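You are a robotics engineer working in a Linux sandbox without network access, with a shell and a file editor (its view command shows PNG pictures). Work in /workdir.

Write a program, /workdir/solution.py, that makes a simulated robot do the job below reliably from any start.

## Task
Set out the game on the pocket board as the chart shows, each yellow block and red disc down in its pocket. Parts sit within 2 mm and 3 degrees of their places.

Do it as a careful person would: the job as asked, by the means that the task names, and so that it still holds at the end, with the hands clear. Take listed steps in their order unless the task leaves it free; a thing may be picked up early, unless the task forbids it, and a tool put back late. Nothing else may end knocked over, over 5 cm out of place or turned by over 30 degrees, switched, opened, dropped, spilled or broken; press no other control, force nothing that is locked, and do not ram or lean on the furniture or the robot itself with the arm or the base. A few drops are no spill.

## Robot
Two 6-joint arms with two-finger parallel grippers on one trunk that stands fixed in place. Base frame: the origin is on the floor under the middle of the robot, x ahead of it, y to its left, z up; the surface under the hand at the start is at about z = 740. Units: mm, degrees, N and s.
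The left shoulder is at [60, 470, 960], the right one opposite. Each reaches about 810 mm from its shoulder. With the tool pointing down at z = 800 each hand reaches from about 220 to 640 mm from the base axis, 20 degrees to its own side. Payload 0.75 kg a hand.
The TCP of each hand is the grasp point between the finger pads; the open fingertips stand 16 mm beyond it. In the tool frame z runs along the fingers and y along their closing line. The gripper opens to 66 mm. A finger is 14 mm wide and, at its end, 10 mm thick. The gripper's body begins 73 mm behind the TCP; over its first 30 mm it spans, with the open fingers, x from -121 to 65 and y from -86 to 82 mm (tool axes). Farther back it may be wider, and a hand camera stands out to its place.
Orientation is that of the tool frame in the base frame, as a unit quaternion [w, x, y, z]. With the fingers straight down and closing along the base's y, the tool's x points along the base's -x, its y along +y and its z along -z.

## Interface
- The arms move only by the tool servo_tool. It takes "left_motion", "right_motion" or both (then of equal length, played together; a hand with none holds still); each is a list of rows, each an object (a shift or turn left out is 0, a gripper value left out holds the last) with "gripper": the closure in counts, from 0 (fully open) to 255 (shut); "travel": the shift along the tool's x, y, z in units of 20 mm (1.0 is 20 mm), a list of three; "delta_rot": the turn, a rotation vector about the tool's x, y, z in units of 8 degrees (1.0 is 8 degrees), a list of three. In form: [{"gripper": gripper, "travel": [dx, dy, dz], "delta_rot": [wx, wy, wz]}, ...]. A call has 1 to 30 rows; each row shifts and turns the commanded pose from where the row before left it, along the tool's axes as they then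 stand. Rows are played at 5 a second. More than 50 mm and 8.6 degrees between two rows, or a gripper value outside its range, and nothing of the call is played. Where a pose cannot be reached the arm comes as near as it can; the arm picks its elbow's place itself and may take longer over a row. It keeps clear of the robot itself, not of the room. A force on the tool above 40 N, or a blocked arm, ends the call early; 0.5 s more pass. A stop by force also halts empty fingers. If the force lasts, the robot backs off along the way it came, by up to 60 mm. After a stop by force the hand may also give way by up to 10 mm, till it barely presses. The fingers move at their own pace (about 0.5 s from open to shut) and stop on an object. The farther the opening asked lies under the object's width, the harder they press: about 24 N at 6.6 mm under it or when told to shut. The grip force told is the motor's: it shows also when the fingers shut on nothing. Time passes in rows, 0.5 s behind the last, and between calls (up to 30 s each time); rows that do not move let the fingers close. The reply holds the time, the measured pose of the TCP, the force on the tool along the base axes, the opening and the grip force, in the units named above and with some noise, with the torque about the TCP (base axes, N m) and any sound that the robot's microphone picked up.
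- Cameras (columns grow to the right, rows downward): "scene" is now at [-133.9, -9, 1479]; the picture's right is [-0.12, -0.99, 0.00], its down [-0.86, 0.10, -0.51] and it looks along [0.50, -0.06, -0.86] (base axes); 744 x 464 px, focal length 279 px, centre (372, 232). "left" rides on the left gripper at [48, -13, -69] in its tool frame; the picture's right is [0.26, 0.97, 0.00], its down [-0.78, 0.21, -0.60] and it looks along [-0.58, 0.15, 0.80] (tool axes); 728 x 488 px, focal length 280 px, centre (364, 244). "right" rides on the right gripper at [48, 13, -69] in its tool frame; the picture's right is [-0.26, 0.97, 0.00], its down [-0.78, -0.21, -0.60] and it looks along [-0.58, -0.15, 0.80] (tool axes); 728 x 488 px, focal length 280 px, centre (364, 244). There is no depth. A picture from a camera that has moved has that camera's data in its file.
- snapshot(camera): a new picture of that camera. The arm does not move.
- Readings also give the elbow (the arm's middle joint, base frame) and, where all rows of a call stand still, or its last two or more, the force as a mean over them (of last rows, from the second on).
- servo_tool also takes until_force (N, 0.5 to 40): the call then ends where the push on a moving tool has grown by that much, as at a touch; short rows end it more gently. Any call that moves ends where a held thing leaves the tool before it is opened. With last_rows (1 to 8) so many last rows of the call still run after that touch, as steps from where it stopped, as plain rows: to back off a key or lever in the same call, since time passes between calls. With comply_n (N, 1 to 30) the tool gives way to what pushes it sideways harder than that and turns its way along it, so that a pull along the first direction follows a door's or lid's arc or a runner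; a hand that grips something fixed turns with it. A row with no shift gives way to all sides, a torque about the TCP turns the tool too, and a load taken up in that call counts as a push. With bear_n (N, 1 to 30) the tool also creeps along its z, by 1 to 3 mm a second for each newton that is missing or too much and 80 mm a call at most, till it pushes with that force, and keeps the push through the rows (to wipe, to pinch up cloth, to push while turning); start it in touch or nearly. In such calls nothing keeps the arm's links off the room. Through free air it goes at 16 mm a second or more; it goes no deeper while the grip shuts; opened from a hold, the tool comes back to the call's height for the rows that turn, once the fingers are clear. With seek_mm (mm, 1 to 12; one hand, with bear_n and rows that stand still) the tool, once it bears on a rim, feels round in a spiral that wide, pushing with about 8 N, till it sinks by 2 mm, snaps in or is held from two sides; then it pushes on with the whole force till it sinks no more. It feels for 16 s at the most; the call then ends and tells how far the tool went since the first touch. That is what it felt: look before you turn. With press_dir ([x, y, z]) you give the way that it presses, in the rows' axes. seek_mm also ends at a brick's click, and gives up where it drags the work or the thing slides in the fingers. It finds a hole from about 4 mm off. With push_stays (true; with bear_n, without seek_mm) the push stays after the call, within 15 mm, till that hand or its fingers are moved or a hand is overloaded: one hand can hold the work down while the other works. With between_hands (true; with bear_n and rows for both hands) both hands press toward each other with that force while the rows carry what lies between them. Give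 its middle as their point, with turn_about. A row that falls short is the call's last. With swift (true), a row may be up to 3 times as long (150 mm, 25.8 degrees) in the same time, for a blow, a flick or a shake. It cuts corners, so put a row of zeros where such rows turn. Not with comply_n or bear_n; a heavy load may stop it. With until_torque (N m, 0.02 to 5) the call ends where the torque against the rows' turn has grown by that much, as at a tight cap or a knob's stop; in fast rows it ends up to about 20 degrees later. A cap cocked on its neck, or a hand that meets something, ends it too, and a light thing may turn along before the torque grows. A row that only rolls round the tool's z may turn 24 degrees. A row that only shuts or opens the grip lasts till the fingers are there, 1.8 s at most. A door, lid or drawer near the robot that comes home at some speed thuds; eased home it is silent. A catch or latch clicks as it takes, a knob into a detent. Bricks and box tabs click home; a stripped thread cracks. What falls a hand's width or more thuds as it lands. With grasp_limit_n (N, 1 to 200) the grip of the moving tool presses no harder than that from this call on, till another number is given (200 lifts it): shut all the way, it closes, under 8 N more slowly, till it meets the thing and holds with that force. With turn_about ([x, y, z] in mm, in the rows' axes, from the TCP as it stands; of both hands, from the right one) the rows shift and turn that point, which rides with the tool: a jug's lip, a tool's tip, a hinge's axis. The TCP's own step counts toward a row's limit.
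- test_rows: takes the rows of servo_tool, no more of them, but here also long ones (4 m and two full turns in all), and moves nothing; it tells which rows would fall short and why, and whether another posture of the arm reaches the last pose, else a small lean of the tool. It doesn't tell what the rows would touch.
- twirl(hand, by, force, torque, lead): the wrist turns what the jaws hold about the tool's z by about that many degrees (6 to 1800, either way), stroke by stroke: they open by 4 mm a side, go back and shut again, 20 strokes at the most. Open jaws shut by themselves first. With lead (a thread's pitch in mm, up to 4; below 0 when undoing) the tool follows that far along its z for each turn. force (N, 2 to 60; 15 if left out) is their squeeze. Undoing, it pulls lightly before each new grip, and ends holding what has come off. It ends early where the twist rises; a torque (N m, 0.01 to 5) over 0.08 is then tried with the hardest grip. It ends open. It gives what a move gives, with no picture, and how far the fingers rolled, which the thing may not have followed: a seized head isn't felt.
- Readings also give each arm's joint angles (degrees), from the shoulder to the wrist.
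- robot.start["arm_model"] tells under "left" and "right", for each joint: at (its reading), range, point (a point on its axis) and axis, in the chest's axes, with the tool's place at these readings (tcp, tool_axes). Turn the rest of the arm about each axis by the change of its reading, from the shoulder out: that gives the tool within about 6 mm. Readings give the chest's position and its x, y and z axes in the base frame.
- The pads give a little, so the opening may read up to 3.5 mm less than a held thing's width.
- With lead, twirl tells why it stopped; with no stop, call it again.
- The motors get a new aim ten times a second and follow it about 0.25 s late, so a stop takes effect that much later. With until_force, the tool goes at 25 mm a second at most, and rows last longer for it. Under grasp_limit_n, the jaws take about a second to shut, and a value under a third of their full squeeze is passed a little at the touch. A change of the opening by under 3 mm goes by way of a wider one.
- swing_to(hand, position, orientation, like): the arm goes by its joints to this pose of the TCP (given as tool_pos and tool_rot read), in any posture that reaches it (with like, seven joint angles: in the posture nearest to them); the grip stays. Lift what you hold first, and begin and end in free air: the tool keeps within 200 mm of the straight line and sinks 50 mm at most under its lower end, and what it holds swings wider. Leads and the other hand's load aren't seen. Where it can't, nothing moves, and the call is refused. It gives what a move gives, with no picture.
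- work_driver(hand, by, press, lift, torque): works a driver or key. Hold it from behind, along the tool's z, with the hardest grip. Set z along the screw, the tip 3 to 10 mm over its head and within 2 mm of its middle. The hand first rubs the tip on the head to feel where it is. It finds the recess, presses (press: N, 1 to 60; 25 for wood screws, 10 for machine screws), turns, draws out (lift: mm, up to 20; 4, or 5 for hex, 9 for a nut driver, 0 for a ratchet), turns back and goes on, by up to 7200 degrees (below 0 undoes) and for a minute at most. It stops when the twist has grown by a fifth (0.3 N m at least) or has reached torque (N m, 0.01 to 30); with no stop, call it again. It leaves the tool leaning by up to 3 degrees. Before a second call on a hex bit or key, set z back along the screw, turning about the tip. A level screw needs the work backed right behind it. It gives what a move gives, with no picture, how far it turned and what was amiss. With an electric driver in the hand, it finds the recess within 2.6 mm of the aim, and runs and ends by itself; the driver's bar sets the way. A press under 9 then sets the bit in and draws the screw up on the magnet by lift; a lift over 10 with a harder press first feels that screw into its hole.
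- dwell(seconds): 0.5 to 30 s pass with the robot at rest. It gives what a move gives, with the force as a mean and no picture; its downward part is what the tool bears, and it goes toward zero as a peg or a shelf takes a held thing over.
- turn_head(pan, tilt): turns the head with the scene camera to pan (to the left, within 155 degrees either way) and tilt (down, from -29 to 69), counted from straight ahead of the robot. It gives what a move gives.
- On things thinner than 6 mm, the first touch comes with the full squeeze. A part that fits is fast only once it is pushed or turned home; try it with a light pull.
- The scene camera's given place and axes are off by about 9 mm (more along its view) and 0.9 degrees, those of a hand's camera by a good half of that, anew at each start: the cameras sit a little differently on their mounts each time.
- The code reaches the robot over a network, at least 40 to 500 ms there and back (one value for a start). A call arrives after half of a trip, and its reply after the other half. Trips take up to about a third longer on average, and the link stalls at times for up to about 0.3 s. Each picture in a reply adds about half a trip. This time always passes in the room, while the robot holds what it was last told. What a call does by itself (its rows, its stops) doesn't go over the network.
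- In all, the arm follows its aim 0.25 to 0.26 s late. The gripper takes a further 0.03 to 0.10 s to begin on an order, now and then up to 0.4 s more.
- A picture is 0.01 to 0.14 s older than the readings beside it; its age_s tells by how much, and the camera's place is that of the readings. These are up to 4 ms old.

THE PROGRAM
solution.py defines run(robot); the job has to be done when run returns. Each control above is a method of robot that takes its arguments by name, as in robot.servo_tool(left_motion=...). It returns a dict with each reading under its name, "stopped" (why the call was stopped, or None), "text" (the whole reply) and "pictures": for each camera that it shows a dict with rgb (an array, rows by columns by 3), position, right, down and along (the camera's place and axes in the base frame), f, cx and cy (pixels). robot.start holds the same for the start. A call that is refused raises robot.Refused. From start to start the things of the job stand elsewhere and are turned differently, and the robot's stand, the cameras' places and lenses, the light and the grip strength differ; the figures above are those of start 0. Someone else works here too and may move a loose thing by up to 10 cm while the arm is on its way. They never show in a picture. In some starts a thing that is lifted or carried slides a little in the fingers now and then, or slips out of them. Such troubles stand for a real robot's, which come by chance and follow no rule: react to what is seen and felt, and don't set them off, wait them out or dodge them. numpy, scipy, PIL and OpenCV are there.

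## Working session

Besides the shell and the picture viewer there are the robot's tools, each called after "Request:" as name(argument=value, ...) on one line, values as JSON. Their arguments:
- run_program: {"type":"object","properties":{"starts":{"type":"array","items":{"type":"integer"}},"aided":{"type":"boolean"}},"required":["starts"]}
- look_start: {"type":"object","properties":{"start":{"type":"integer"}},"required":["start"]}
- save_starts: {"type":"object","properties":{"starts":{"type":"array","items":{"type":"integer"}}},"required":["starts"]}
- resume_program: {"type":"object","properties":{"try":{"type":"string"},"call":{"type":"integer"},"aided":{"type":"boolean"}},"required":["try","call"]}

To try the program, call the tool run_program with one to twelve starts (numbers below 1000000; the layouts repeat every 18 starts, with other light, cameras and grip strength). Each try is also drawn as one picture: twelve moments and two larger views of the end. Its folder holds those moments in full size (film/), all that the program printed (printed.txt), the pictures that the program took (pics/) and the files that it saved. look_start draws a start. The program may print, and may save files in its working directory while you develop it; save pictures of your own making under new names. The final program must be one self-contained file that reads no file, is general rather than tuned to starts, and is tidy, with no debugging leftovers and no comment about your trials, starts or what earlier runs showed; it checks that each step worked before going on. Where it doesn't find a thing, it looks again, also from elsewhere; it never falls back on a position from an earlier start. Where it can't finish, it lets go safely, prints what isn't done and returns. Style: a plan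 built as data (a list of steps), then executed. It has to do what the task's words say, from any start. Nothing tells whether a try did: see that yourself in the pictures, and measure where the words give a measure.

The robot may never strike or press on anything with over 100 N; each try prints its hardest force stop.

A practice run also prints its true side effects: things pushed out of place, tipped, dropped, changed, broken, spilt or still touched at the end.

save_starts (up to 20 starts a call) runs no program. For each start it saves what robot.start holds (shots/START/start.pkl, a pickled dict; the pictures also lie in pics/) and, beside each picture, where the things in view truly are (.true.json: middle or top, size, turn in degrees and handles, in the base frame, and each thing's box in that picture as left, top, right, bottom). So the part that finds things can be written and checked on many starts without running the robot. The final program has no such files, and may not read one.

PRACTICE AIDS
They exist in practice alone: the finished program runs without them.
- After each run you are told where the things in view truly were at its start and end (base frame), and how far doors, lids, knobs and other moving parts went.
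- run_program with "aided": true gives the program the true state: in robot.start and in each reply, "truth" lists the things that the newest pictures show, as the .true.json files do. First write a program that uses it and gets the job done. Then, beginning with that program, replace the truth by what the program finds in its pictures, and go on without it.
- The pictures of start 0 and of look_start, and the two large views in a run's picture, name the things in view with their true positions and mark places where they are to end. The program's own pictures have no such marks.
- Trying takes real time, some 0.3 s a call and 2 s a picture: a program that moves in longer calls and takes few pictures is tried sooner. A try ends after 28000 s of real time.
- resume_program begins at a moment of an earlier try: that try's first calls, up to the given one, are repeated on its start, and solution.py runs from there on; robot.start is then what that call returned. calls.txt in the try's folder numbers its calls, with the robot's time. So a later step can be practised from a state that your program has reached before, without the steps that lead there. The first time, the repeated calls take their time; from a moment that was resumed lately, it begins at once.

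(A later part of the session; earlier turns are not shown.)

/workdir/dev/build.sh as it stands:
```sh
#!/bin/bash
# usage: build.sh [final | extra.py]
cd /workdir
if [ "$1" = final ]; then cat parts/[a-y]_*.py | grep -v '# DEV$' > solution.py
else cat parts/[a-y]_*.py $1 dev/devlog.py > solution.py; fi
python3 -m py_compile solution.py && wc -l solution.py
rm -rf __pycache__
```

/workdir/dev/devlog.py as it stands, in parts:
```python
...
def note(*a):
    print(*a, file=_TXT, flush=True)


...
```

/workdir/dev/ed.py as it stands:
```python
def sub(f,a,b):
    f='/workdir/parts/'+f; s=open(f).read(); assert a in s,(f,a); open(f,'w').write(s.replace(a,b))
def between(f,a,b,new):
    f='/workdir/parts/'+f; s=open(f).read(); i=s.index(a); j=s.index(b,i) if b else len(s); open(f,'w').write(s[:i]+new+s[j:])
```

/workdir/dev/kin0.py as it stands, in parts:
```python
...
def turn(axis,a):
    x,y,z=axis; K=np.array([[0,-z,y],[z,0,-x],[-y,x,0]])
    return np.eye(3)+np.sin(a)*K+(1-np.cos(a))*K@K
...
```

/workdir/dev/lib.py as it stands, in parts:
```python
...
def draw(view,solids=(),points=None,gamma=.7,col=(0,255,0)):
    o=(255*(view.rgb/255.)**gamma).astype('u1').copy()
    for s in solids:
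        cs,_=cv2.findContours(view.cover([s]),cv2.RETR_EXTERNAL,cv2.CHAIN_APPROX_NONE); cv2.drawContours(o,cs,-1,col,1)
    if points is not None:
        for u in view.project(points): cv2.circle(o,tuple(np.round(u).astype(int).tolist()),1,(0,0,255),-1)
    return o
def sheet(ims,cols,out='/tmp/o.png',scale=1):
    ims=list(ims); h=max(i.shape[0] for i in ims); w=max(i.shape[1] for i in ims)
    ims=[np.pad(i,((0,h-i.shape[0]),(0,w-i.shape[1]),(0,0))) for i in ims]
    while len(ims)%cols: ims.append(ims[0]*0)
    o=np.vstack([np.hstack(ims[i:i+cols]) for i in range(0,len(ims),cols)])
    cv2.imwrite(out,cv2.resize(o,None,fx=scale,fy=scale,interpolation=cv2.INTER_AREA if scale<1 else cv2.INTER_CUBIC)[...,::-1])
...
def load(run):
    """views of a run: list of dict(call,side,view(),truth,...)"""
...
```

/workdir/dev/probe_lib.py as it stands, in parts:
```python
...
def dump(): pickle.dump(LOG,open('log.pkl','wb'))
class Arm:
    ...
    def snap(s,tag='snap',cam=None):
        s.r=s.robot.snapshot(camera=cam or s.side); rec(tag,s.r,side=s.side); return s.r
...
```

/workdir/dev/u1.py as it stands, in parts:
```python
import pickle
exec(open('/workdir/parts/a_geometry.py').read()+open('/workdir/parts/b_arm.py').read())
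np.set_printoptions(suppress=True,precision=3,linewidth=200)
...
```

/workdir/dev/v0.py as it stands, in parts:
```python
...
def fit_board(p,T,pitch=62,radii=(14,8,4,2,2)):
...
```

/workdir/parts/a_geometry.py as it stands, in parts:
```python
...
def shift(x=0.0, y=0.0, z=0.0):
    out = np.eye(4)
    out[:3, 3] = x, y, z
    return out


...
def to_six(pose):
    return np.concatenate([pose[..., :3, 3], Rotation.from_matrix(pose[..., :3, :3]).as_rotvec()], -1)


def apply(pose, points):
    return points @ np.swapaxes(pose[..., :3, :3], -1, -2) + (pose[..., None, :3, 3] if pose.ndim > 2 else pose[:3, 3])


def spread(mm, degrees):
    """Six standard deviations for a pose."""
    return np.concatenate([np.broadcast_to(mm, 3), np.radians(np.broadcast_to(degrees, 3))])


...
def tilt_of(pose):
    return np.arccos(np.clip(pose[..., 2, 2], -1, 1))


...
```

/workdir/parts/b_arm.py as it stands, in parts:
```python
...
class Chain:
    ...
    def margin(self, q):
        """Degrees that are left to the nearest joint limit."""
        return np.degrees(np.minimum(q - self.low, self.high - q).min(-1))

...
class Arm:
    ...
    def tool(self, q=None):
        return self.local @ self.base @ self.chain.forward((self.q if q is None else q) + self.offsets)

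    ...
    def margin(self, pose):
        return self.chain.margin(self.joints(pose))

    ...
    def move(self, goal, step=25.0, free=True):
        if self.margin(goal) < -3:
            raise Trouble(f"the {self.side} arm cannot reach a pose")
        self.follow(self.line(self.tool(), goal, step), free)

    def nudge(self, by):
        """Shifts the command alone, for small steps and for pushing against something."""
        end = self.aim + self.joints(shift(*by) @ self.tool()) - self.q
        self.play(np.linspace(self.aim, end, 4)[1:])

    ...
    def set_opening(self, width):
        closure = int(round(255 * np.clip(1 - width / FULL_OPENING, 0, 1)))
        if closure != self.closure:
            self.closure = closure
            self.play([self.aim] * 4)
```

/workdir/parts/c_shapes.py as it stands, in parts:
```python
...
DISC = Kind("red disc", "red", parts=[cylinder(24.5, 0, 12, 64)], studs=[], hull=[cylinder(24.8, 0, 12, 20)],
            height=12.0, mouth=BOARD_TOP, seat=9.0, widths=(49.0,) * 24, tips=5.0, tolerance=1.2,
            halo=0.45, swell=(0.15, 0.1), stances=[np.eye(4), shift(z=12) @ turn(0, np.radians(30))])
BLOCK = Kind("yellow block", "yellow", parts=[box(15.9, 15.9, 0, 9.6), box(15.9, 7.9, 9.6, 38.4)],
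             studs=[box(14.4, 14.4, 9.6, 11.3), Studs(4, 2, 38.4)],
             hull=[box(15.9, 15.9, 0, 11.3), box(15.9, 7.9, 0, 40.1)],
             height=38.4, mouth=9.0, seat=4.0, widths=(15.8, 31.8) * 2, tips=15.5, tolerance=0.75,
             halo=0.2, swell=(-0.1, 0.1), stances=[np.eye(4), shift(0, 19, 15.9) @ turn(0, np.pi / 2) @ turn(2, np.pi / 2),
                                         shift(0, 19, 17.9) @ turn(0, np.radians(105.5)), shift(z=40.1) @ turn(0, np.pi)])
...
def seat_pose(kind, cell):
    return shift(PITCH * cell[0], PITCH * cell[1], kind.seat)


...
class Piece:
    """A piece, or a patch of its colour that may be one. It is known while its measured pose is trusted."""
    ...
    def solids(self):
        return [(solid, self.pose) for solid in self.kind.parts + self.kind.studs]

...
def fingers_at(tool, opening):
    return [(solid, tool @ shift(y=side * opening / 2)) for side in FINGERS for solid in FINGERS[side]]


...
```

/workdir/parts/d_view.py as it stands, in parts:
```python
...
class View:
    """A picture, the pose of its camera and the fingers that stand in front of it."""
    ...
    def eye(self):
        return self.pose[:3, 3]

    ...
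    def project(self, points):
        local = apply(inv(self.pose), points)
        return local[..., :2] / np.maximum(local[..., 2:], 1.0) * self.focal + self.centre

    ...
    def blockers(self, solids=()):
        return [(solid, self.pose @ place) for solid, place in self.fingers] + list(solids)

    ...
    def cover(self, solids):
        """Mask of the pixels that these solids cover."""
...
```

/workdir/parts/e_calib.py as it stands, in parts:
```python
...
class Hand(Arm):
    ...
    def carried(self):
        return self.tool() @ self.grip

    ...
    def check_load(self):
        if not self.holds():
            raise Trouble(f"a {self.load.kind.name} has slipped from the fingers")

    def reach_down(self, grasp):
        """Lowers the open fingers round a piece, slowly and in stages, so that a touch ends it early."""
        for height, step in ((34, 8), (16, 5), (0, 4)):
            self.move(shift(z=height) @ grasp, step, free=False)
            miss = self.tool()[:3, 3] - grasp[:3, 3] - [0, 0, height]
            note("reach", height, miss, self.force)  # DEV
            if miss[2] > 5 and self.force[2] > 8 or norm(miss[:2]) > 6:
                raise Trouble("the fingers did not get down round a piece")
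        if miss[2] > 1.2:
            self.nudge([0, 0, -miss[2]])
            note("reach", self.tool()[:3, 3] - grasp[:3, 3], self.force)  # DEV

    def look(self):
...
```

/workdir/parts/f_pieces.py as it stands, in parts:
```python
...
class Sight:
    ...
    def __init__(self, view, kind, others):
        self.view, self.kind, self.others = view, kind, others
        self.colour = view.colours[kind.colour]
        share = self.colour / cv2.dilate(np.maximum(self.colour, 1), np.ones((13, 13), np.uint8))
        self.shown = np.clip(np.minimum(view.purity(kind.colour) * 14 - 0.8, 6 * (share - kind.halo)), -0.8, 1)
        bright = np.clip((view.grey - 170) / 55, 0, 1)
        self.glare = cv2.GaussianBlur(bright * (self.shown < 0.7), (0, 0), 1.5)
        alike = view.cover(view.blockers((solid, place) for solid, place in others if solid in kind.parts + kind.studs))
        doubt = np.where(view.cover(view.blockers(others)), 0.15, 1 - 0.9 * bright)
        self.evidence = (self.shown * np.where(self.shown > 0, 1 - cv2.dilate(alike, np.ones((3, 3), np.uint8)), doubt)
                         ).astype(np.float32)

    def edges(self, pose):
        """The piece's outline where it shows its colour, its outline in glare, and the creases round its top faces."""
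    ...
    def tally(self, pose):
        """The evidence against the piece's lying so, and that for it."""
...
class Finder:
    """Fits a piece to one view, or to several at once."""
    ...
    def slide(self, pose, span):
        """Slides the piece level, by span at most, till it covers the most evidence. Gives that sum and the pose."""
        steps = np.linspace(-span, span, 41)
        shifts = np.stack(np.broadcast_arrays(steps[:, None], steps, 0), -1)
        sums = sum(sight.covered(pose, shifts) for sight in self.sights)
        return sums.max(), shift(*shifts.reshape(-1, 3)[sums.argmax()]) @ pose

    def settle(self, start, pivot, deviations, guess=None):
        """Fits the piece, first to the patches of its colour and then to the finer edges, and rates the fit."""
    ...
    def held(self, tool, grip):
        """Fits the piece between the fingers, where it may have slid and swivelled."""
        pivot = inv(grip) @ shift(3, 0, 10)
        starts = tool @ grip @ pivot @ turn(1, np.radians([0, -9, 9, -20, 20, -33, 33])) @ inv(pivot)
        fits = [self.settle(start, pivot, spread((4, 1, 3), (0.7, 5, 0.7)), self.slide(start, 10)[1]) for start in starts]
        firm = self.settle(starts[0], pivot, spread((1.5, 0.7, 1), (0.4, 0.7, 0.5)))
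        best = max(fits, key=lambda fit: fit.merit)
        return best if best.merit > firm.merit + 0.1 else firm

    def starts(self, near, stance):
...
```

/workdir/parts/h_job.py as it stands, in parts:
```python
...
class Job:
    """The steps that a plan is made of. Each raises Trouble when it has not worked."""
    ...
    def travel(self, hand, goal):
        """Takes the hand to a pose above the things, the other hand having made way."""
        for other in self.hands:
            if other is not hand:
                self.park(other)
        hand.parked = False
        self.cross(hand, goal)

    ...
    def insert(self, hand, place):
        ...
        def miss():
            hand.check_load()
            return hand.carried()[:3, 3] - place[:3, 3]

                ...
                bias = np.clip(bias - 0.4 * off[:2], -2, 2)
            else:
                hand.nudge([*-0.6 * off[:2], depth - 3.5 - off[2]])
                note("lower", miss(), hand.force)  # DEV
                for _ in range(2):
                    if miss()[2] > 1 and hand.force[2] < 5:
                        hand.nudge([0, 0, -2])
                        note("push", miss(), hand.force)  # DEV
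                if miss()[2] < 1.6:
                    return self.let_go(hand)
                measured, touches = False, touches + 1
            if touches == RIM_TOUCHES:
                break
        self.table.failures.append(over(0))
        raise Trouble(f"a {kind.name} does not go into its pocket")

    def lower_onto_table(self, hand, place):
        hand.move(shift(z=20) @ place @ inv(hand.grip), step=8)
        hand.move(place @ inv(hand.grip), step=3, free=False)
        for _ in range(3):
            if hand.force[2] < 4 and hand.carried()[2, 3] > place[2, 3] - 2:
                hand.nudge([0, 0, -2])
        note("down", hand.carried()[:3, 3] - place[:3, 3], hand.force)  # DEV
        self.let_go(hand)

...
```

```bash
cd /workdir; head -8 runs/021_start110/notes.txt | cut -c1-200; head -8 runs/021_start110/calls.txt; python3 - <<'EOF'
import pickle
for r in ('021_start110','021_start111','021_start115'):
    L=pickle.load(open(f'/workdir/runs/{r}/log.pkl','rb'))
    s=L[0]['reply']
    print(r,s['left_joint angles'],s['left_tool_pos'],s['right_joint angles'],s['right_tool_pos'])
print(s['arm_model']['left']['range'])
EOF
echo; awk '/^-- 133 |^-- 134 |^-- 13[0-9] /{p=1} /^-- 1[6-9][0-9] /{p=0} p' runs/021_start111/notes.txt | grep -v '^next\|^truth' | cut -c1-170; echo ...; awk '/^-- 23[0-9] /{p=1} /^-- (29[0-9]|3[0-9][0-9]) /{p=0} p' runs/021_start111/notes.txt | grep -v '^next\|^truth\|^reach' | cut -c1-170;  echo ...; awk '/^-- 38[0-9] /{p=1} /^-- 4[7-9][0-9] /{p=0} p' runs/021_start111/notes.txt | grep -v '^next\|^truth\|^reach' | cut -c1-170
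```

```text
TROUBLE 1 the left arm cannot reach a pose
-- 9 find_board_and_chart
scene 0.9164632 [321.06 -70.9  740.     0.     0.     1.34] ('yyrrryyry', array([321.83,  58.26,   0.  ,   0.  ,   0.  ,   0.54]))
-- 11 survey
survey r[ 57. 129.]0.18 r[  84. -135.]0.16 r[135.  84.]0.16 r[165. 393.]0.02 r[ 264. -180.]0.06 y[129. 153.]0.17 y[ 39. 309.]0.11 y[ 171. -159.]0.07 y[153. -84.]0.10 y[120.   3.]0.11
-- 12 calibrate left
sight left 0.76 504 504 [-0.49 -9.49 -4.86  0.22  3.7   1.82]
sight left 0.89 536 534 [ 4.66 -2.01 -0.2  -0.08 -0.08 -0.  ]
1 1.4 s servo_tool
2 2.8 s servo_tool
3 4.1 s servo_tool
4 5.0 s swing_to
5 6.4 s servo_tool
6 7.7 s servo_tool
7 8.7 s swing_to
8 14.0 s servo_tool
021_start110 [63.6, 42.9, 0.0, 20.7, 0.0, 117.4, 63.3] [288.1, 10.7, 1073.1] [22.3, -0.8, 0.0, 104.9, 0.2, 76.7, 22.1] [377.9, -338.9, 988.0]
021_start111 [64.6, 39.7, 0.0, 43.0, 0.0, 98.5, 64.3] [287.7, -9.6, 991.6] [11.8, -10.4, 0.0, 104.2, -0.1, 87.0, 11.7] [355.1, -408.8, 1046.5]
021_start115 [53.2, 22.6, 0.0, 64.3, 0.0, 94.1, 52.9] [339.5, 96.7, 1030.8] [22.1, 19.1, 0.0, 80.1, 0.2, 81.7, 21.9] [474.3, -301.1, 976.5]
[[-175.0, 175.0], [-104.0, 70.0], [0.0, 0.0], [2.0, 178.0], [-175.0, 175.0], [-105.0, 126.0], [-175.0, 175.0]]

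-- 132 pick right red[-30.66 289.8 ] [0. 0.]
hold 6 5 lean 28 cost 6.2
board 0 0 [0. 0. 0. 0. 0. 0.]
confirm 295 0.82 0.99 [-0.63  1.15  0.19 -0.11 -0.05 -0.  ]
reach 34 [-1.36 -0.49  0.56] [0.4 0.  1.8]
reach 16 [ 1.71 -0.03  1.25] [-1.5 -3.   1. ]
reach 0 [0.01 1.14 4.05] [-1.8 -2.2  1. ]
reach [-0.59  0.86 -3.82] [-1.4 -5.2  1.3]
width 47.8
-- 143 insert right [0. 0.]
carry cost 2.7 margin 34
board 275 275 [-0.03 -0.02  0.08  0.05 -0.07 -0.17]
in hand 244 0.82 0.99 [-0.05  0.15  0.09 -0.04  0.48 -0.13]
TROUBLE 146 a red disc has shifted too far in the fingers
board 239 239 [ 0.01  0.12 -0.07 -0.06 -0.1   0.01]
in hand 243 0.83 0.99 [ 0.11  0.52 -0.41  0.07 -0.17  0.04]
landing cost 1.6 tilt 5 [149.48 -99.97   2.16]
down [-0.63 -0.09 -1.43] [-4.3 -1.9  7. ]
...
-- 231 pick right yellow[ 215.33 -220.14] [ 62. -62.]
hold 0 3 lean 10 cost 0.1
board 0 0 [0. 0. 0. 0. 0. 0.]
confirm 230 0.89 0.99 [-0.25 -0.   -0.17 -0.2  -0.1  -0.01]
locate red [ 249. -294.    6.] none
width 14.7
-- 242 insert right [ 62. -62.]
carry cost 0.2 margin 29
board 153 153 [ 0.48  0.14 -0.52  0.15 -0.35  0.01]
in hand 191 0.80 0.92 [  2.24   0.24   0.48  -0.16 -25.48   0.06]
gate 1 [-0.38 -0.64  7.82] [-2.7 -1.2  1.8] [0. 0.]
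lower [0.53 0.07 6.35] [-5.  -3.9 11.4]
board 166 166 [-0.28 -0.02  0.1   0.08  0.01 -0.04]
in hand 131 0.80 0.84 [-1.74 -0.22 -0.36  0.31 25.71 -0.22]
gate 3 [-0.21  1.11  6.56] [0.2 0.3 1.5] [0. 0.]
gate 4 [1.67 0.62 9.24] [-3.  -1.6  1.5] [ 0.08 -0.44]
gate 5 [ 0.96 -0.59  9.87] [ 0.2 -0.1  0.3] [-0.58 -0.69]
lower [ 1.23 -0.39  3.63] [-2.6 -1.1  7.5]
board 160 160 [ 0.37  0.11  0.06 -0.15 -0.12  0.07]
in hand 131 0.83 0.90 [ 0.13  0.03  0.2  -0.1  -0.45  0.06]
gate 6 [0.81 1.43 9.2 ] [-1.1 -1.   1.4] [-0.58 -0.69]
gate 7 [-0.86 -2.26  7.47] [-0.5 -1.2  0.5] [-0.91 -1.26]
gate 8 [-1.69  0.61  7.86] [0.3 0.  0.6] [-0.56 -0.36]
gate 9 [-0.05 -0.15  6.93] [0.2 1.3 0.9] [ 0.11 -0.6 ]
lower [0.14 0.05 2.44] [0.1 0.  1.2]
push [ 0.   -0.37 -0.46] [-0.2 -0.1  2.1]
...
-- 381 check right yellow[ 0.9  61.92]
board 327 327 [-0.8   0.48 -0.25  0.23  0.15 -0.05]
board 392 392 [ 0.41  0.18  0.39  0.06 -0.17  0.07]
locate yellow [ 0.46 61.76  3.9 ] tilt 0.4 yaw 0.4 n 2 sought 382 share 0.70 match 0.93 handicap 0.00
board 386 386 [-0.12  0.23  0.25  0.01 -0.14  0.03]
locate yellow [ 0.65 61.63  3.53] tilt 0.2 yaw 0.2 n 3 sought 573 share 0.68 match 0.94 handicap 0.00
board 397 397 [ 0.48  0.28  0.24  0.05 -0.08  0.12]
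locate yellow [ 0.46 61.59  3.42] tilt 0.3 yaw 0.2 n 4 sought 746 share 0.68 match 0.94 handicap 0.00
-- 390 pick right yellow[  28.2  -247.44] [-62. -62.]
hold 1 3 lean 10 cost 0.1
board 0 0 [0. 0. 0. 0. 0. 0.]
confirm 223 0.90 1.00 [-0.21  0.75  0.12  0.05  0.05 -0.08]
width 30.8
-- 399 insert right [-62. -62.]
carry cost 1.5 margin 33
board 204 204 [-0.18  0.07 -0.13  0.06  0.04  0.04]
in hand 161 0.93 1.00 [-0.09 -0.83  1.34  2.3  -0.08 -0.02]
gate 0 [-0.37  0.54  7.83] [ 0.4 -0.3  1. ] [0. 0.]
lower [0.15 0.01 2.19] [0.6 0.4 5.6]
board 201 201 [-0.11 -0.2   0.04 -0.    0.05 -0.05]
in hand 162 0.94 1.00 [ 0.   -0.03  0.11  0.17  0.02 -0.04]
gate 1 [0.69 0.5  7.13] [-0.1  0.4  2.1] [0. 0.]
lower [0.64 0.36 2.33] [1.1 0.7 4. ]
push [0.77 0.52 2.16] [-0.6 -2.1 13.8]
board 200 200 [ 0.51  0.29  0.19  0.02 -0.04 -0.02]
in hand 162 0.93 1.00 [-0.02 -0.02  0.02 -0.   -0.03 -0.05]
gate 2 [ 0.08 -0.1   9.03] [-0.1  0.3  0.7] [0. 0.]
lower [0.12 0.07 2.15] [-0.3 -0.2  4.8]
push [0.23 0.17 1.95] [-1.7 -2.  14.2]
board 199 199 [-0.45 -0.28 -0.24 -0.02  0.05  0.01]
in hand 162 0.95 1.00 [-0.02  0.04 -0.05 -0.05 -0.01 -0.01]
gate 3 [1.26 0.69 8.16] [0.4 0.6 1.5] [0. 0.]
gate 4 [ 0.9  -0.21  7.84] [-0.4 -0.6  2. ] [-0.5  -0.28]
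lower [ 0.76 -0.04  2.01] [-0.1 -1.8  9.2]
TROUBLE 434 a yellow block does not go into its pocket
board 226 226 [ 1.04  0.89  1.14  0.23 -0.15  0.03]
in hand 154 0.77 1.00 [-0.07  0.22 -1.77 -3.22  0.02  0.01]
landing cost 0.1 tilt 1 [ 150.38 -100.02    0.34]
down [ 2.1  -0.15 -0.49] [-1.4 -1.   5.9]
-- 448 survey
survey r[ 1. -0.]1.00K r[ -0. -62.]1.00K r[61. -0.]1.00K r[-62.  63.]1.00K y[63. 62.]1.00K y[ 1. 62.]1.00K y[  39. -151.]1.00K y[ 153. -100.]1.00 y[ 62. -62.]1.00K
board 74 74 [ 0.54  0.11 -0.13  0.05  0.01  0.07]
board 46 46 [ 0.48  0.18 -0.09 -0.04  0.07 -0.01]
locate yellow [ 151.64 -100.38   -0.71] tilt 0.5 yaw 89.9 n 2 sought 438 share 0.80 match 0.93 handicap 0.00
-- 454 pick right yellow[  39.3  -150.52] [-62. -62.]
hold 2 2 lean 0 cost 0.7
board 79 79 [ 0.06 -0.26 -0.01  0.03 -0.05  0.03]
confirm 225 0.84 0.99 [-0.09 -0.11 -0.27 -0.1  -0.07  0.14]
width 14.7
-- 463 insert right [-62. -62.]
carry cost 1.2 margin 29
board 168 168 [-0.03 -0.    0.01 -0.03  0.    0.01]
in hand 126 0.80 0.99 [ 0.32  0.02 -0.36  0.01 -0.27 -0.  ]
gate 0 [ 0.95 -0.29  7.6 ] [0.1 0.3 1.3] [0. 0.]
gate 1 [-1.    0.16  8.09] [0.  0.1 0.6] [-0.38  0.11]
gate 2 [0.94 0.17 8.4 ] [-0.2  0.3  1.8] [0.02 0.05]
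gate 3 [-0.26 -1.13  8.78] [0.1 0.6 0.6] [-0.36 -0.02]
gate 4 [-0.13 -0.03  7.38] [-0.4  0.3  1.3] [-0.25  0.44]
lower [-0.26 -0.27  1.62] [-0.5 -0.3  0.8]
push [-0.15 -0.44 -0.42] [-1.6 -0.5  3.2]
```

```bash
cd /workdir; awk '/^-- 182 /{p=1} /^-- 217 /{p=0} p' runs/021_start115/notes.txt | grep -v '^next\|^truth' | cut -c1-200; ls runs/019_start1 runs/019_start1/pics 2>&1 | head; ls shots | head -30; ls shots/0
```

```text
-- 182 pick right yellow[157.81 -37.49] [ 62. -62.]
hold 3 4 lean 20 cost 1.9
board 96 96 [ 0.12 -0.98  0.53 -0.14  0.18  0.08]
confirm 207 0.90 0.98 [ 0.05 -0.43 -0.18 -0.14 -0.13 -0.07]
reach 34 [0.12 0.84 1.89] [-3.2 -2.   0.2]
reach 16 [-0.28  0.34 -0.44] [0.1 0.4 0.5]
reach 0 [-0.11  0.15 -0.42] [-0.7 -0.2  1.7]
width 0.0
TROUBLE 192 the fingers did not close well on a yellow block
-- 196 survey
survey r[-62.  62.]1.00K r[  0. -62.]1.00K r[-0. -0.]1.00K r[61. -0.]1.00K y[ 50. 183.]1.00K y[ -1. 246.]1.00K y[  36. -199.]1.00K y[147.  66.]1.00K y[158. -37.]1.00 y[138. -96.]0.09
board 52 52 [ 0.31 -0.45 -0.19 -0.02  0.03  0.09]
board 196 196 [ 0.31 -0.56  0.03 -0.15  0.17  0.05]
locate yellow [158.   -37.04  18.43] none
board 410 410 [ 0.3  -0.28 -0.03  0.04  0.1   0.05]
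locate yellow [158.   -37.04  18.43] none
board 351 351 [ 0.26 -0.41 -0.12 -0.03  0.11  0.05]
board 119 119 [ 0.09 -0.68  0.16 -0.2  -0.05 -0.  ]
locate yellow [ 153.89 -101.58   -0.25] tilt 0.2 yaw 158.2 n 2 sought 513 share 0.77 match 0.97 handicap 0.00
-- 208 pick right yellow[ 153.94 -101.53] [ 62. -62.]
hold 3 3 lean 10 cost 0.2
board 126 126 [ 0.36 -0.83  0.32 -0.26  0.18  0.04]
confirm 219 0.88 0.97 [-0.06 -0.26 -0.39 -0.2  -0.06 -0.  ]
reach 34 [3.39 1.81 4.29] [-1.   0.3  0.8]
reach 16 [-1.9  -1.19 -2.93] [-3.5 -2.5  1.2]
reach 0 [-1.11  0.47 -0.41] [-1.9 -1.   1.5]
width 30.6
ls: cannot access 'runs/019_start1/pics': No such file or directory
runs/019_start1:
calls.txt
film.png
log.pkl
moves.pkl
notes.txt
printed.txt
solution.py
0
1
10
11
12
13
14
15
16
17
2
22
3
4
40
5
58
6
7
8
9
pics
start.pkl
```

```bash
cd /workdir; sed -n 241,250p runs/021_start111/calls.txt; python3 - <<'EOF'
import pickle,glob,numpy as np
R=[]
for f in glob.glob('/workdir/shots/*/start.pkl'):
    s=pickle.load(open(f,'rb')); R+= [s['left_joint angles'],s['right_joint angles']]
R=np.array(R); print(R.min(0),R.max(0)); print(np.sort(R[:,3])[:8])
EOF
cat > solution.py <<'EOF'
import pickle
def run(robot):
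    r = robot.snapshot(camera="right")
    pickle.dump(r, open("snap.pkl", "wb"))
EOF
```

```text
241 585.7 s servo_tool
242 588.4 s servo_tool
243 591.7 s servo_tool
244 593.8 s servo_tool
245 594.0 s snapshot
246 596.7 s servo_tool
247 599.2 s servo_tool
248 601.3 s servo_tool
249 603.2 s servo_tool
250 605.9 s servo_tool
[ 3.5 -4.6  0.  21.8 -0.2 75.9  3.6] [ 64.3  45.3   0.  106.7   0.2 114.   64. ]
[21.8 44.6 45.7 48.8 50.9 55.4 56.  56.6]
```

Request:
resume_program(try="021_start111", call=244, aided=true)

```text
start 111: the program ran to its end; ended at 589 s after 1 calls; force stops 0; side effects: glued block is still touched; picture: runs/022_start111/film.png
truly, at the start (base frame, mm): glued block middle [355.0, -398.0, 759.0], turned -33.0 degrees; thick disc middle [446.0, -328.0, 746.0], turned -126.0 degrees; glued block middle [366.0, -301.0, 759.0], turned 81.0 degrees; glued block middle [542.0, -371.0, 759.0], turned -175.0 degrees; thick disc middle [270.0, -320.0, 746.0], turned -170.0 degrees; thick disc middle [539.0, 71.0, 746.0], turned -126.0 degrees; thick disc middle [296.0, 140.0, 746.0], turned 79.0 degrees; glued block middle [287.0, 53.0, 759.0], turned -171.0 degrees; glued block middle [402.0, 7.0, 759.0], turned 50.0 degrees; yellow plug middle [381.0, 285.0, 746.0], turned -90.0 degrees; yellow lead middle [271.0, 315.0, 743.0]; game chart middle [638.0, -152.0, 786.0], turned -92.0 degrees; yellow plug middle [381.0, 345.0, 746.0], turned -90.0 degrees
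truly, at the end (base frame, mm): glued block middle [355.0, -398.0, 759.0], turned -33.0 degrees; thick disc middle [389.0, -150.0, 755.0], turned -96.0 degrees; glued block middle [366.0, -301.0, 759.0], turned 81.0 degrees; glued block middle [390.0, -211.0, 786.0], turned -180.0 degrees; thick disc middle [326.0, -212.0, 755.0], turned -155.0 degrees; thick disc middle [264.0, -88.0, 755.0], turned 143.0 degrees; thick disc middle [327.0, -150.0, 755.0], turned -26.0 degrees; glued block middle [287.0, 53.0, 759.0], turned -171.0 degrees; glued block middle [402.0, 7.0, 759.0], turned 50.0 degrees; game chart middle [638.0, -152.0, 786.0], turned -92.0 degrees; yellow plug middle [381.0, 345.0, 746.0], turned -90.0 degrees; yellow lead middle [271.0, 315.0, 743.0]; yellow plug middle [381.0, 285.0, 746.0], turned -90.0 degrees
```

```bash
cd /workdir/dev; ./build.sh; ls ../runs/022_start111 ../runs/022_start111/pics; cat > h1.py <<'EOF'
from lib import *
import lib
L=pickle.load(open('../runs/021_start111/log.pkl','rb'))
e=[x for x in L if x['tag']=='view' and x['call']==245][0]
S=pickle.load(open('../runs/022_start111/snap.pkl','rb'))
print([(t['centre'],t['yaw'],t['tilt']) for t in S['truth'] if 'block' in t['name']])
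v=View(S['pictures']['right'],e['pose'].copy(),fingers_at(e['tool'],e['opening']))
discs=[Piece(DISC,seat_pose(DISC,c)) for c in ((1,0),(0,0),(0,-1),(-1,1))]
others=[s for p in discs for s in p.solids()]
b=fit_board(v,np.eye(4),spread(1.5,.4),(5,3,2,2),others); v.pose=inv(b.pose)@v.pose; tool=inv(b.pose)@e['tool']
F=Finder([v],BLOCK,others); grip=e['grip']
pivot = inv(grip) @ shift(3, 0, 10)
starts = tool @ grip @ pivot @ turn(1, np.radians([0, -9, 9, -20, 20, -33, 33])) @ inv(pivot)
fits = [F.settle(start, pivot, spread((4, 1, 3), (0.7, 5, 0.7)), F.slide(start, 10)[1]) for start in starts]
firm = F.settle(starts[0], pivot, spread((1.5, 0.7, 1), (0.4, 0.7, 0.5)))
for f in [firm]+fits: print(f.sought,f.agreeing,'%.2f %.2f %.2f'%(f.share,f.match,f.merit),F.sights[0].tally(f.pose),to_six(inv(starts[0])@f.pose)/spread(1,1))
best=max(fits,key=lambda f:f.merit)
c=np.round(v.project(Piece(BLOCK,firm.pose).middle)).astype(int); s=90;z=3
def cr(im,pose=None):
    im=cv2.resize(np.ascontiguousarray(im[c[1]-s:c[1]+s,c[0]-s:c[0]+s]),None,fx=z,fy=z,interpolation=cv2.INTER_CUBIC)
    if pose is not None:
        for m,col in zip(F.sights[0].edges(pose),((0,255,0),(0,255,255),(255,0,255))):
            for u in v.project(apply(pose,m[0])): cv2.circle(im,tuple(np.round((u-c+s+.5)*z).astype(int).tolist()),1,col,-1)
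    return im
o=draw(v); ev=np.repeat(np.clip(F.sights[0].evidence*127+128,0,255).astype('u1')[...,None],3,2)
sheet([cr(o),cr(ev),cr(o,firm.pose),cr(o,best.pose)],2)
EOF
OMP_NUM_THREADS=1 python3 h1.py
```

```text
1655 solution.py
../runs/022_start111:
calls.txt
film
film.png
pics
printed.txt
snap.pkl
solution.py

../runs/022_start111/pics:
288_right.json
288_right.png
[([355.0, -398.0, 759.0], -33.0, 0), ([366.0, -301.0, 759.0], 81.0, 0), ([390.0, -211.0, 786.0], -180.0, 1), ([287.0, 53.0, 759.0], -171.0, 0), ([402.0, 7.0, 759.0], 50.0, 0)]
136 110 0.81 0.90 1.51 (np.float32(696.34314), np.float32(7068.183)) [-0.03 -0.08 -1.72 -0.32  0.05  0.56]
136 112 0.82 0.90 1.53 (np.float32(685.3663), np.float32(7058.5938)) [ 0.03 -0.09 -1.85 -0.35  0.12  0.63]
148 69 0.47 0.92 1.22 (np.float32(575.1125), np.float32(6935.658)) [  1.4   -0.04  -2.49  -0.53 -10.51   0.52]
136 101 0.74 0.90 1.45 (np.float32(691.25146), np.float32(7064.576)) [-0.03 -0.05 -1.99  0.03  1.23  0.76]
145 81 0.56 0.93 1.34 (np.float32(521.93304), np.float32(7006.592)) [  0.88   0.03  -0.44   0.09 -17.49   0.61]
135 88 0.65 0.91 1.38 (np.float32(630.34045), np.float32(7008.168)) [-1.73 -0.08 -3.25 -0.27 15.03  0.65]
187 150 0.80 0.94 1.62 (np.float32(421.5148), np.float32(6863.5186)) [  1.39   0.1   -1.23   0.23 -24.62   0.81]
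141 82 0.58 0.92 1.34 (np.float32(565.3782), np.float32(6906.879)) [-3.85  0.01 -4.34 -0.13 27.01  0.94]
```

View /tmp/o.png

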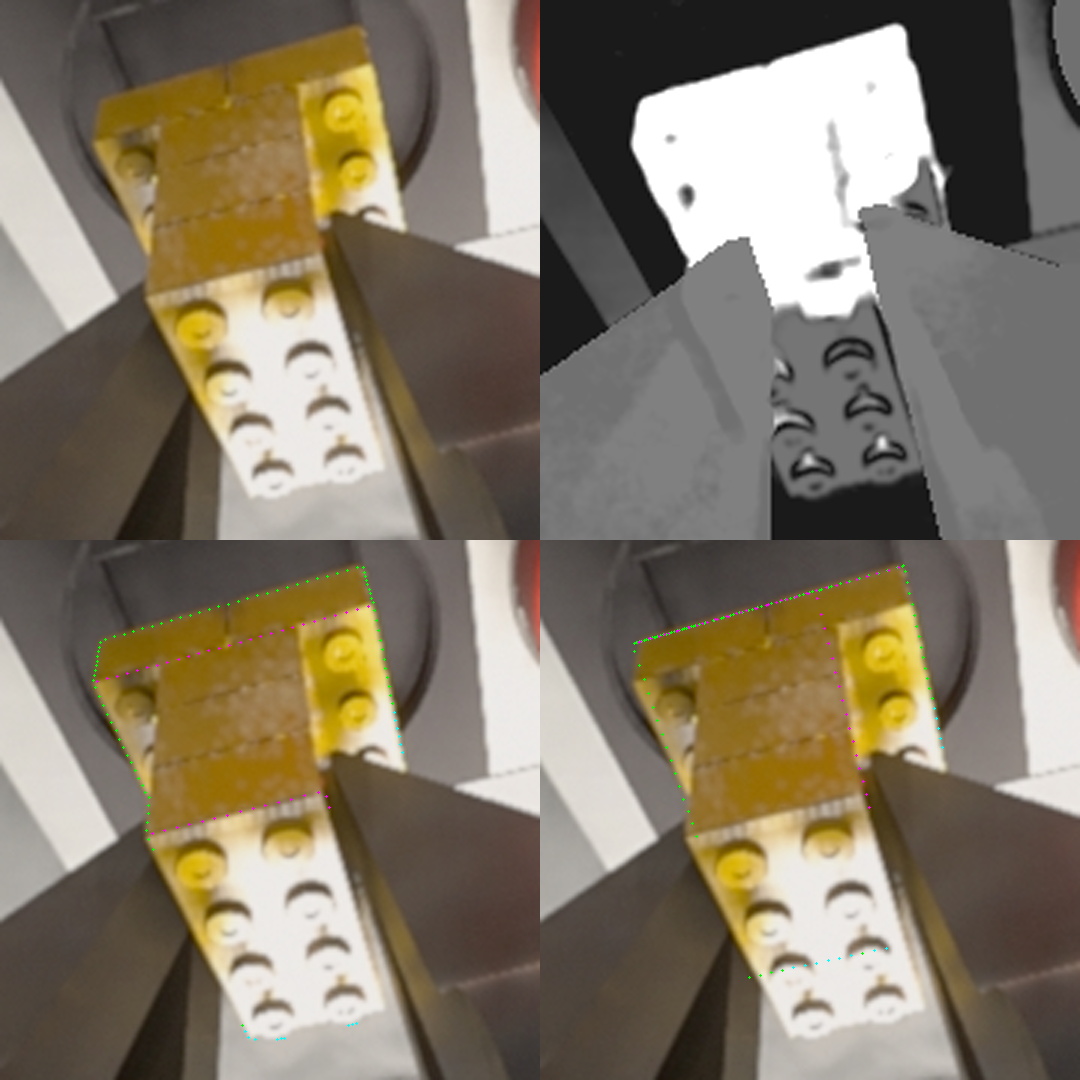

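```bash
cd /workdir/dev; cat > /tmp/e.py <<'EOF'
from ed import *
sub('f_pieces.py','''        doubt = np.where(view.cover(view.blockers(others)), 0.15, 1 - 0.9 * bright)
''','''        washed = cv2.morphologyEx(bright, cv2.MORPH_CLOSE, np.ones((7, 7), np.uint8))
        doubt = np.where(view.cover(view.blockers(others)), 0.15, 1 - 0.9 * washed)
''')
sub('f_pieces.py','''        best = max(fits, key=lambda fit: fit.merit)
        return best if best.merit > firm.merit + 0.1 else firm
''','''        return max([firm, *fits], key=lambda fit: fit.merit - (fit is not firm) * (0.1 + 0.4 * tilt_of(inv(starts[0]) @ fit.pose)))
''')
sub('b_arm.py','''        if self.margin(goal) < -3:''','''        if self.margin(goal) < min(self.chain.margin(self.q), 0) - 3:''')
sub('e_calib.py','''        if miss[2] > 1.2:
            self.nudge([0, 0, -miss[2]])
            note("reach", self.tool()[:3, 3] - grasp[:3, 3], self.force)  # DEV
''','''        for _ in range(3):
            if self.tool()[2, 3] > grasp[2, 3] + 1.4:
                self.nudge([0, 0, -1.5])
                note("reach", self.tool()[:3, 3] - grasp[:3, 3], self.force)  # DEV
''')
sub('h_job.py','''                if miss()[2] < 1.6:''','''                if miss()[2] < depth - 2.4:''')
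EOF
PYTHONPATH=. python3 /tmp/e.py; OMP_NUM_THREADS=1 python3 h1.py
cat > inject.py <<'EOF'

# ---- development only: lets go of pieces in mid air to practise the recovery
_carry, _drops, _rng = Job.carry, {"red": 1, "yellow": 2}, []


def _faulty(self, hand, place):
    if not _rng:
        _rng.append(np.random.default_rng(int(abs(self.robot.start["left_tool_pos"][0]) * 10)))
    rng, colour = _rng[0], hand.load.kind.colour
    if _drops[colour] and rng.random() < 0.45:
        _drops[colour] -= 1
        goal = hand.tool()
        goal[:2, 3] += rng.uniform(0.1, 1) * (place[:2, 3] - goal[:2, 3])
        tilted = goal @ turn(1, np.radians(rng.choice([-25, 0, 25]))) @ turn(0, np.radians(rng.choice([-12, 0, 12])))
        goal = tilted if hand.margin(tilted) > 3 else goal
        if hand.margin(goal) > 3:
            self.travel(hand, goal)
            note("TROUBLE injected drop", colour, hand.carried()[:3, 3], np.degrees(tilt_of(hand.carried())))
            hand.set_opening(hand.opening + 6)
            hand.set_opening(0)
            hand.check_load()
    return _carry(self, hand, place)


Job.carry = _faulty
EOF
./build.sh dev/inject.py
```

```text
[([355.0, -398.0, 759.0], -33.0, 0), ([366.0, -301.0, 759.0], 81.0, 0), ([390.0, -211.0, 786.0], -180.0, 1), ([287.0, 53.0, 759.0], -171.0, 0), ([402.0, 7.0, 759.0], 50.0, 0)]
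136 110 0.81 0.93 1.61 (np.float32(464.3401), np.float32(7068.183)) [-0.03 -0.08 -1.72 -0.32  0.05  0.56]
136 112 0.82 0.94 1.63 (np.float32(453.37067), np.float32(7058.5938)) [ 0.03 -0.09 -1.85 -0.35  0.12  0.63]
148 69 0.47 0.95 1.31 (np.float32(364.17166), np.float32(6935.658)) [  1.4   -0.04  -2.49  -0.53 -10.51   0.52]
136 101 0.74 0.93 1.55 (np.float32(459.2484), np.float32(7064.576)) [-0.03 -0.05 -1.99  0.03  1.23  0.76]
145 78 0.54 0.95 1.38 (np.float32(365.38815), np.float32(7006.996)) [  0.65  -0.02   0.16  -0.08 -18.7    0.61]
135 88 0.65 0.94 1.48 (np.float32(401.65952), np.float32(7008.168)) [-1.73 -0.08 -3.25 -0.27 15.03  0.65]
187 150 0.80 0.96 1.67 (np.float32(292.01767), np.float32(6863.5186)) [  1.39   0.1   -1.23   0.23 -24.62   0.81]
141 82 0.58 0.95 1.42 (np.float32(367.53217), np.float32(6906.879)) [-3.85  0.01 -4.34 -0.13 27.01  0.94]
1681 solution.py
```

Request:
run_program(starts=[119,120,121,122], aided=true)

```text
start 119: the program ran to its end; ended at 1818 s after 675 calls; force stops 0; side effects: none; picture: runs/023_start119/film.png
truly, at the start (base frame, mm): glued block middle [298.0, -256.0, 759.0], turned -84.0 degrees; thick disc middle [437.0, -276.0, 746.0], turned -30.0 degrees; glued block middle [594.0, -169.0, 759.0], turned -34.0 degrees; glued block middle [583.0, -93.0, 759.0], turned -102.0 degrees; thick disc middle [652.0, -255.0, 746.0], turned -74.0 degrees; thick disc middle [524.0, 169.0, 746.0], turned -143.0 degrees; thick disc middle [483.0, 50.0, 746.0], turned -41.0 degrees; glued block middle [575.0, 73.0, 759.0], turned 171.0 degrees; glued block middle [328.0, 152.0, 759.0], turned -116.0 degrees; yellow plug middle [481.0, 335.0, 746.0], turned -90.0 degrees; yellow lead middle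 [371.0, 366.0, 743.0]; yellow plug middle [481.0, 395.0, 746.0], turned -90.0 degrees
truly, at the end (base frame, mm): glued block middle [365.0, -162.0, 763.0], turned -90.0 degrees; thick disc middle [427.0, -162.0, 755.0], turned -14.0 degrees; glued block middle [559.0, -163.0, 756.0], turned -99.0 degrees; glued block middle [489.0, -162.0, 763.0], turned 1.0 degrees; thick disc middle [489.0, -100.0, 755.0], turned -54.0 degrees; thick disc middle [365.0, -38.0, 755.0], turned -172.0 degrees; thick disc middle [426.0, -100.0, 755.0], turned -26.0 degrees; glued block middle [415.0, -50.0, 763.0], turned 136.0 degrees; glued block middle [489.0, -38.0, 763.0], turned -180.0 degrees; yellow lead middle [371.0, 366.0, 743.0]; yellow plug middle [481.0, 395.0, 746.0], turned -90.0 degrees; yellow plug middle [481.0, 335.0, 746.0], turned -90.0 degrees
Looking again: a red disc has slipped from the fingers.
Looking again: there is no way to put down a red disc.
Looking again: a yellow block has slipped from the fingers.
Looking again: a yellow block has turned up in a new place.
Looking again: a yellow block has slipped from the fingers.
Not done: yellow block in the near row, middle; yellow block in the middle row, left.

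start 120: the program ran to its end; ended at 2209 s after 785 calls; force stops 0; side effects: none; picture: runs/023_start120/film.png
truly, at the start (base frame, mm): glued block middle [500.0, -274.0, 759.0], turned -18.0 degrees; thick disc middle [515.0, -207.0, 746.0], turned -70.0 degrees; glued block middle [586.0, -250.0, 759.0], turned -64.0 degrees; glued block middle [525.0, 226.0, 759.0], turned -9.0 degrees; thick disc middle [425.0, -231.0, 746.0], turned -9.0 degrees; thick disc middle [499.0, 87.0, 746.0], turned 29.0 degrees; thick disc middle [398.0, 212.0, 746.0], turned 12.0 degrees; glued block middle [323.0, 113.0, 759.0], turned -91.0 degrees; glued block middle [395.0, 101.0, 759.0], turned 130.0 degrees
truly, at the end (base frame, mm): glued block middle [365.0, -112.0, 763.0], turned 0.0 degrees; thick disc middle [488.0, -50.0, 755.0], turned -55.0 degrees; glued block middle [490.0, -111.0, 763.0], turned 0.0 degrees; glued block middle [489.0, 12.0, 763.0], turned -1.0 degrees; thick disc middle [427.0, -112.0, 755.0], turned 45.0 degrees; thick disc middle [427.0, -50.0, 755.0], turned 63.0 degrees; thick disc middle [365.0, 12.0, 755.0], turned -3.0 degrees; glued block middle [365.0, -50.0, 763.0], turned -90.0 degrees; glued block middle [427.0, 13.0, 763.0], turned -90.0 degrees; yellow lead middle [371.0, 416.0, 743.0]; yellow plug middle [481.0, 385.0, 746.0], turned -90.0 degrees; yellow plug middle [481.0, 445.0, 746.0], turned -90.0 degrees
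Looking again: a red disc has slipped from the fingers.
Looking again: a yellow block is not where it was.
Looking again: a yellow block has slipped from the fingers.
Looking again: a yellow block has slipped from the fingers.
The game is set out.

start 121: the program ran to its end; ended at 5325 s after 1635 calls; force stops 0; side effects: none; picture: runs/023_start121/film.png
truly, at the start (base frame, mm): glued block middle [612.0, 129.0, 759.0], turned -76.0 degrees; thick disc middle [618.0, -192.0, 746.0], turned 7.0 degrees; glued block middle [369.0, -239.0, 759.0], turned -165.0 degrees; glued block middle [427.0, -172.0, 759.0], turned 151.0 degrees; thick disc middle [354.0, -166.0, 746.0], turned -123.0 degrees; thick disc middle [590.0, -15.0, 746.0], turned -168.0 degrees; thick disc middle [440.0, 194.0, 746.0], turned 76.0 degrees; glued block middle [491.0, -148.0, 759.0], turned 172.0 degrees; glued block middle [536.0, 256.0, 759.0], turned -13.0 degrees; yellow lead middle [371.0, 465.0, 743.0]
truly, at the end (base frame, mm): glued block middle [489.0, 62.0, 763.0], turned -90.0 degrees; thick disc middle [428.0, 0.0, 755.0], turned 23.0 degrees; glued block middle [368.0, -5.0, 763.0], turned 68.0 degrees; glued block middle [365.0, -62.0, 763.0], turned 180.0 degrees; thick disc middle [427.0, -63.0, 755.0], turned -14.0 degrees; thick disc middle [489.0, 0.0, 755.0], turned 177.0 degrees; thick disc middle [364.0, 62.0, 755.0], turned 61.0 degrees; glued block middle [489.0, -62.0, 763.0], turned 180.0 degrees; glued block middle [373.0, 74.0, 777.0], turned 71.0 degrees; yellow lead middle [371.0, 465.0, 743.0]; yellow plug middle [481.0, 435.0, 746.0], turned -90.0 degrees; yellow plug middle [481.0, 495.0, 746.0], turned -90.0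 degrees
truly, parts that move: window handle turns from 0 (shut) to 90 (open) degrees: 0 at the start, 0 to 0 on the way, 0 at the end
Looking again: a red disc has slipped from the fingers.
Looking again: a yellow block has slipped from the fingers.
Looking again: a yellow block has slipped from the fingers.
Not done: yellow block in the near row, middle; red disc in the near row, left; yellow block in the middle row, left.

start 122: the program ran to its end; ended at 1792 s after 709 calls; force stops 0; side effects: none; picture: runs/023_start122/film.png
truly, at the start (base frame, mm): glued block middle [591.0, -143.0, 759.0], turned -85.0 degrees; thick disc middle [499.0, -332.0, 746.0], turned 154.0 degrees; glued block middle [416.0, -404.0, 759.0], turned -113.0 degrees; glued block middle [598.0, -321.0, 759.0], turned -161.0 degrees; thick disc middle [346.0, -311.0, 746.0], turned -115.0 degrees; thick disc middle [357.0, 6.0, 746.0], turned 3.0 degrees; thick disc middle [568.0, 2.0, 746.0], turned 3.0 degrees; glued block middle [502.0, 26.0, 759.0], turned -10.0 degrees; glued block middle [316.0, 117.0, 759.0], turned 22.0 degrees; yellow lead middle [371.0, 315.0, 743.0]; yellow plug middle [481.0, 285.0, 746.0], turned -90.0 degrees; yellow plug middle [481.0, 345.0, 746.0], turned -90.0 degrees
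truly, at the end (base frame, mm): glued block middle [365.0, -149.0, 763.0], turned -90.0 degrees; thick disc middle [489.0, -150.0, 755.0], turned 117.0 degrees; glued block middle [364.0, -212.0, 763.0], turned 180.0 degrees; glued block middle [488.0, -212.0, 763.0], turned -180.0 degrees; thick disc middle [427.0, -212.0, 755.0], turned -100.0 degrees; thick disc middle [427.0, -151.0, 755.0], turned 18.0 degrees; thick disc middle [364.0, -88.0, 755.0], turned -27.0 degrees; glued block middle [489.0, -89.0, 763.0], turned 0.0 degrees; glued block middle [427.0, -88.0, 763.0], turned 0.0 degrees; yellow lead middle [371.0, 315.0, 743.0]; yellow plug middle [481.0, 345.0, 746.0], turned -90.0 degrees; yellow plug middle [481.0, 285.0, 746.0], turned -90.0 degrees
Looking again: a red disc has slipped from the fingers.
Looking again: a yellow block has slipped from the fingers.
Looking again: a yellow block does not lie as it should yet.
Looking again: a yellow block has slipped from the fingers.
Looking again: a yellow block does not lie as it should yet.
The game is set out.
```

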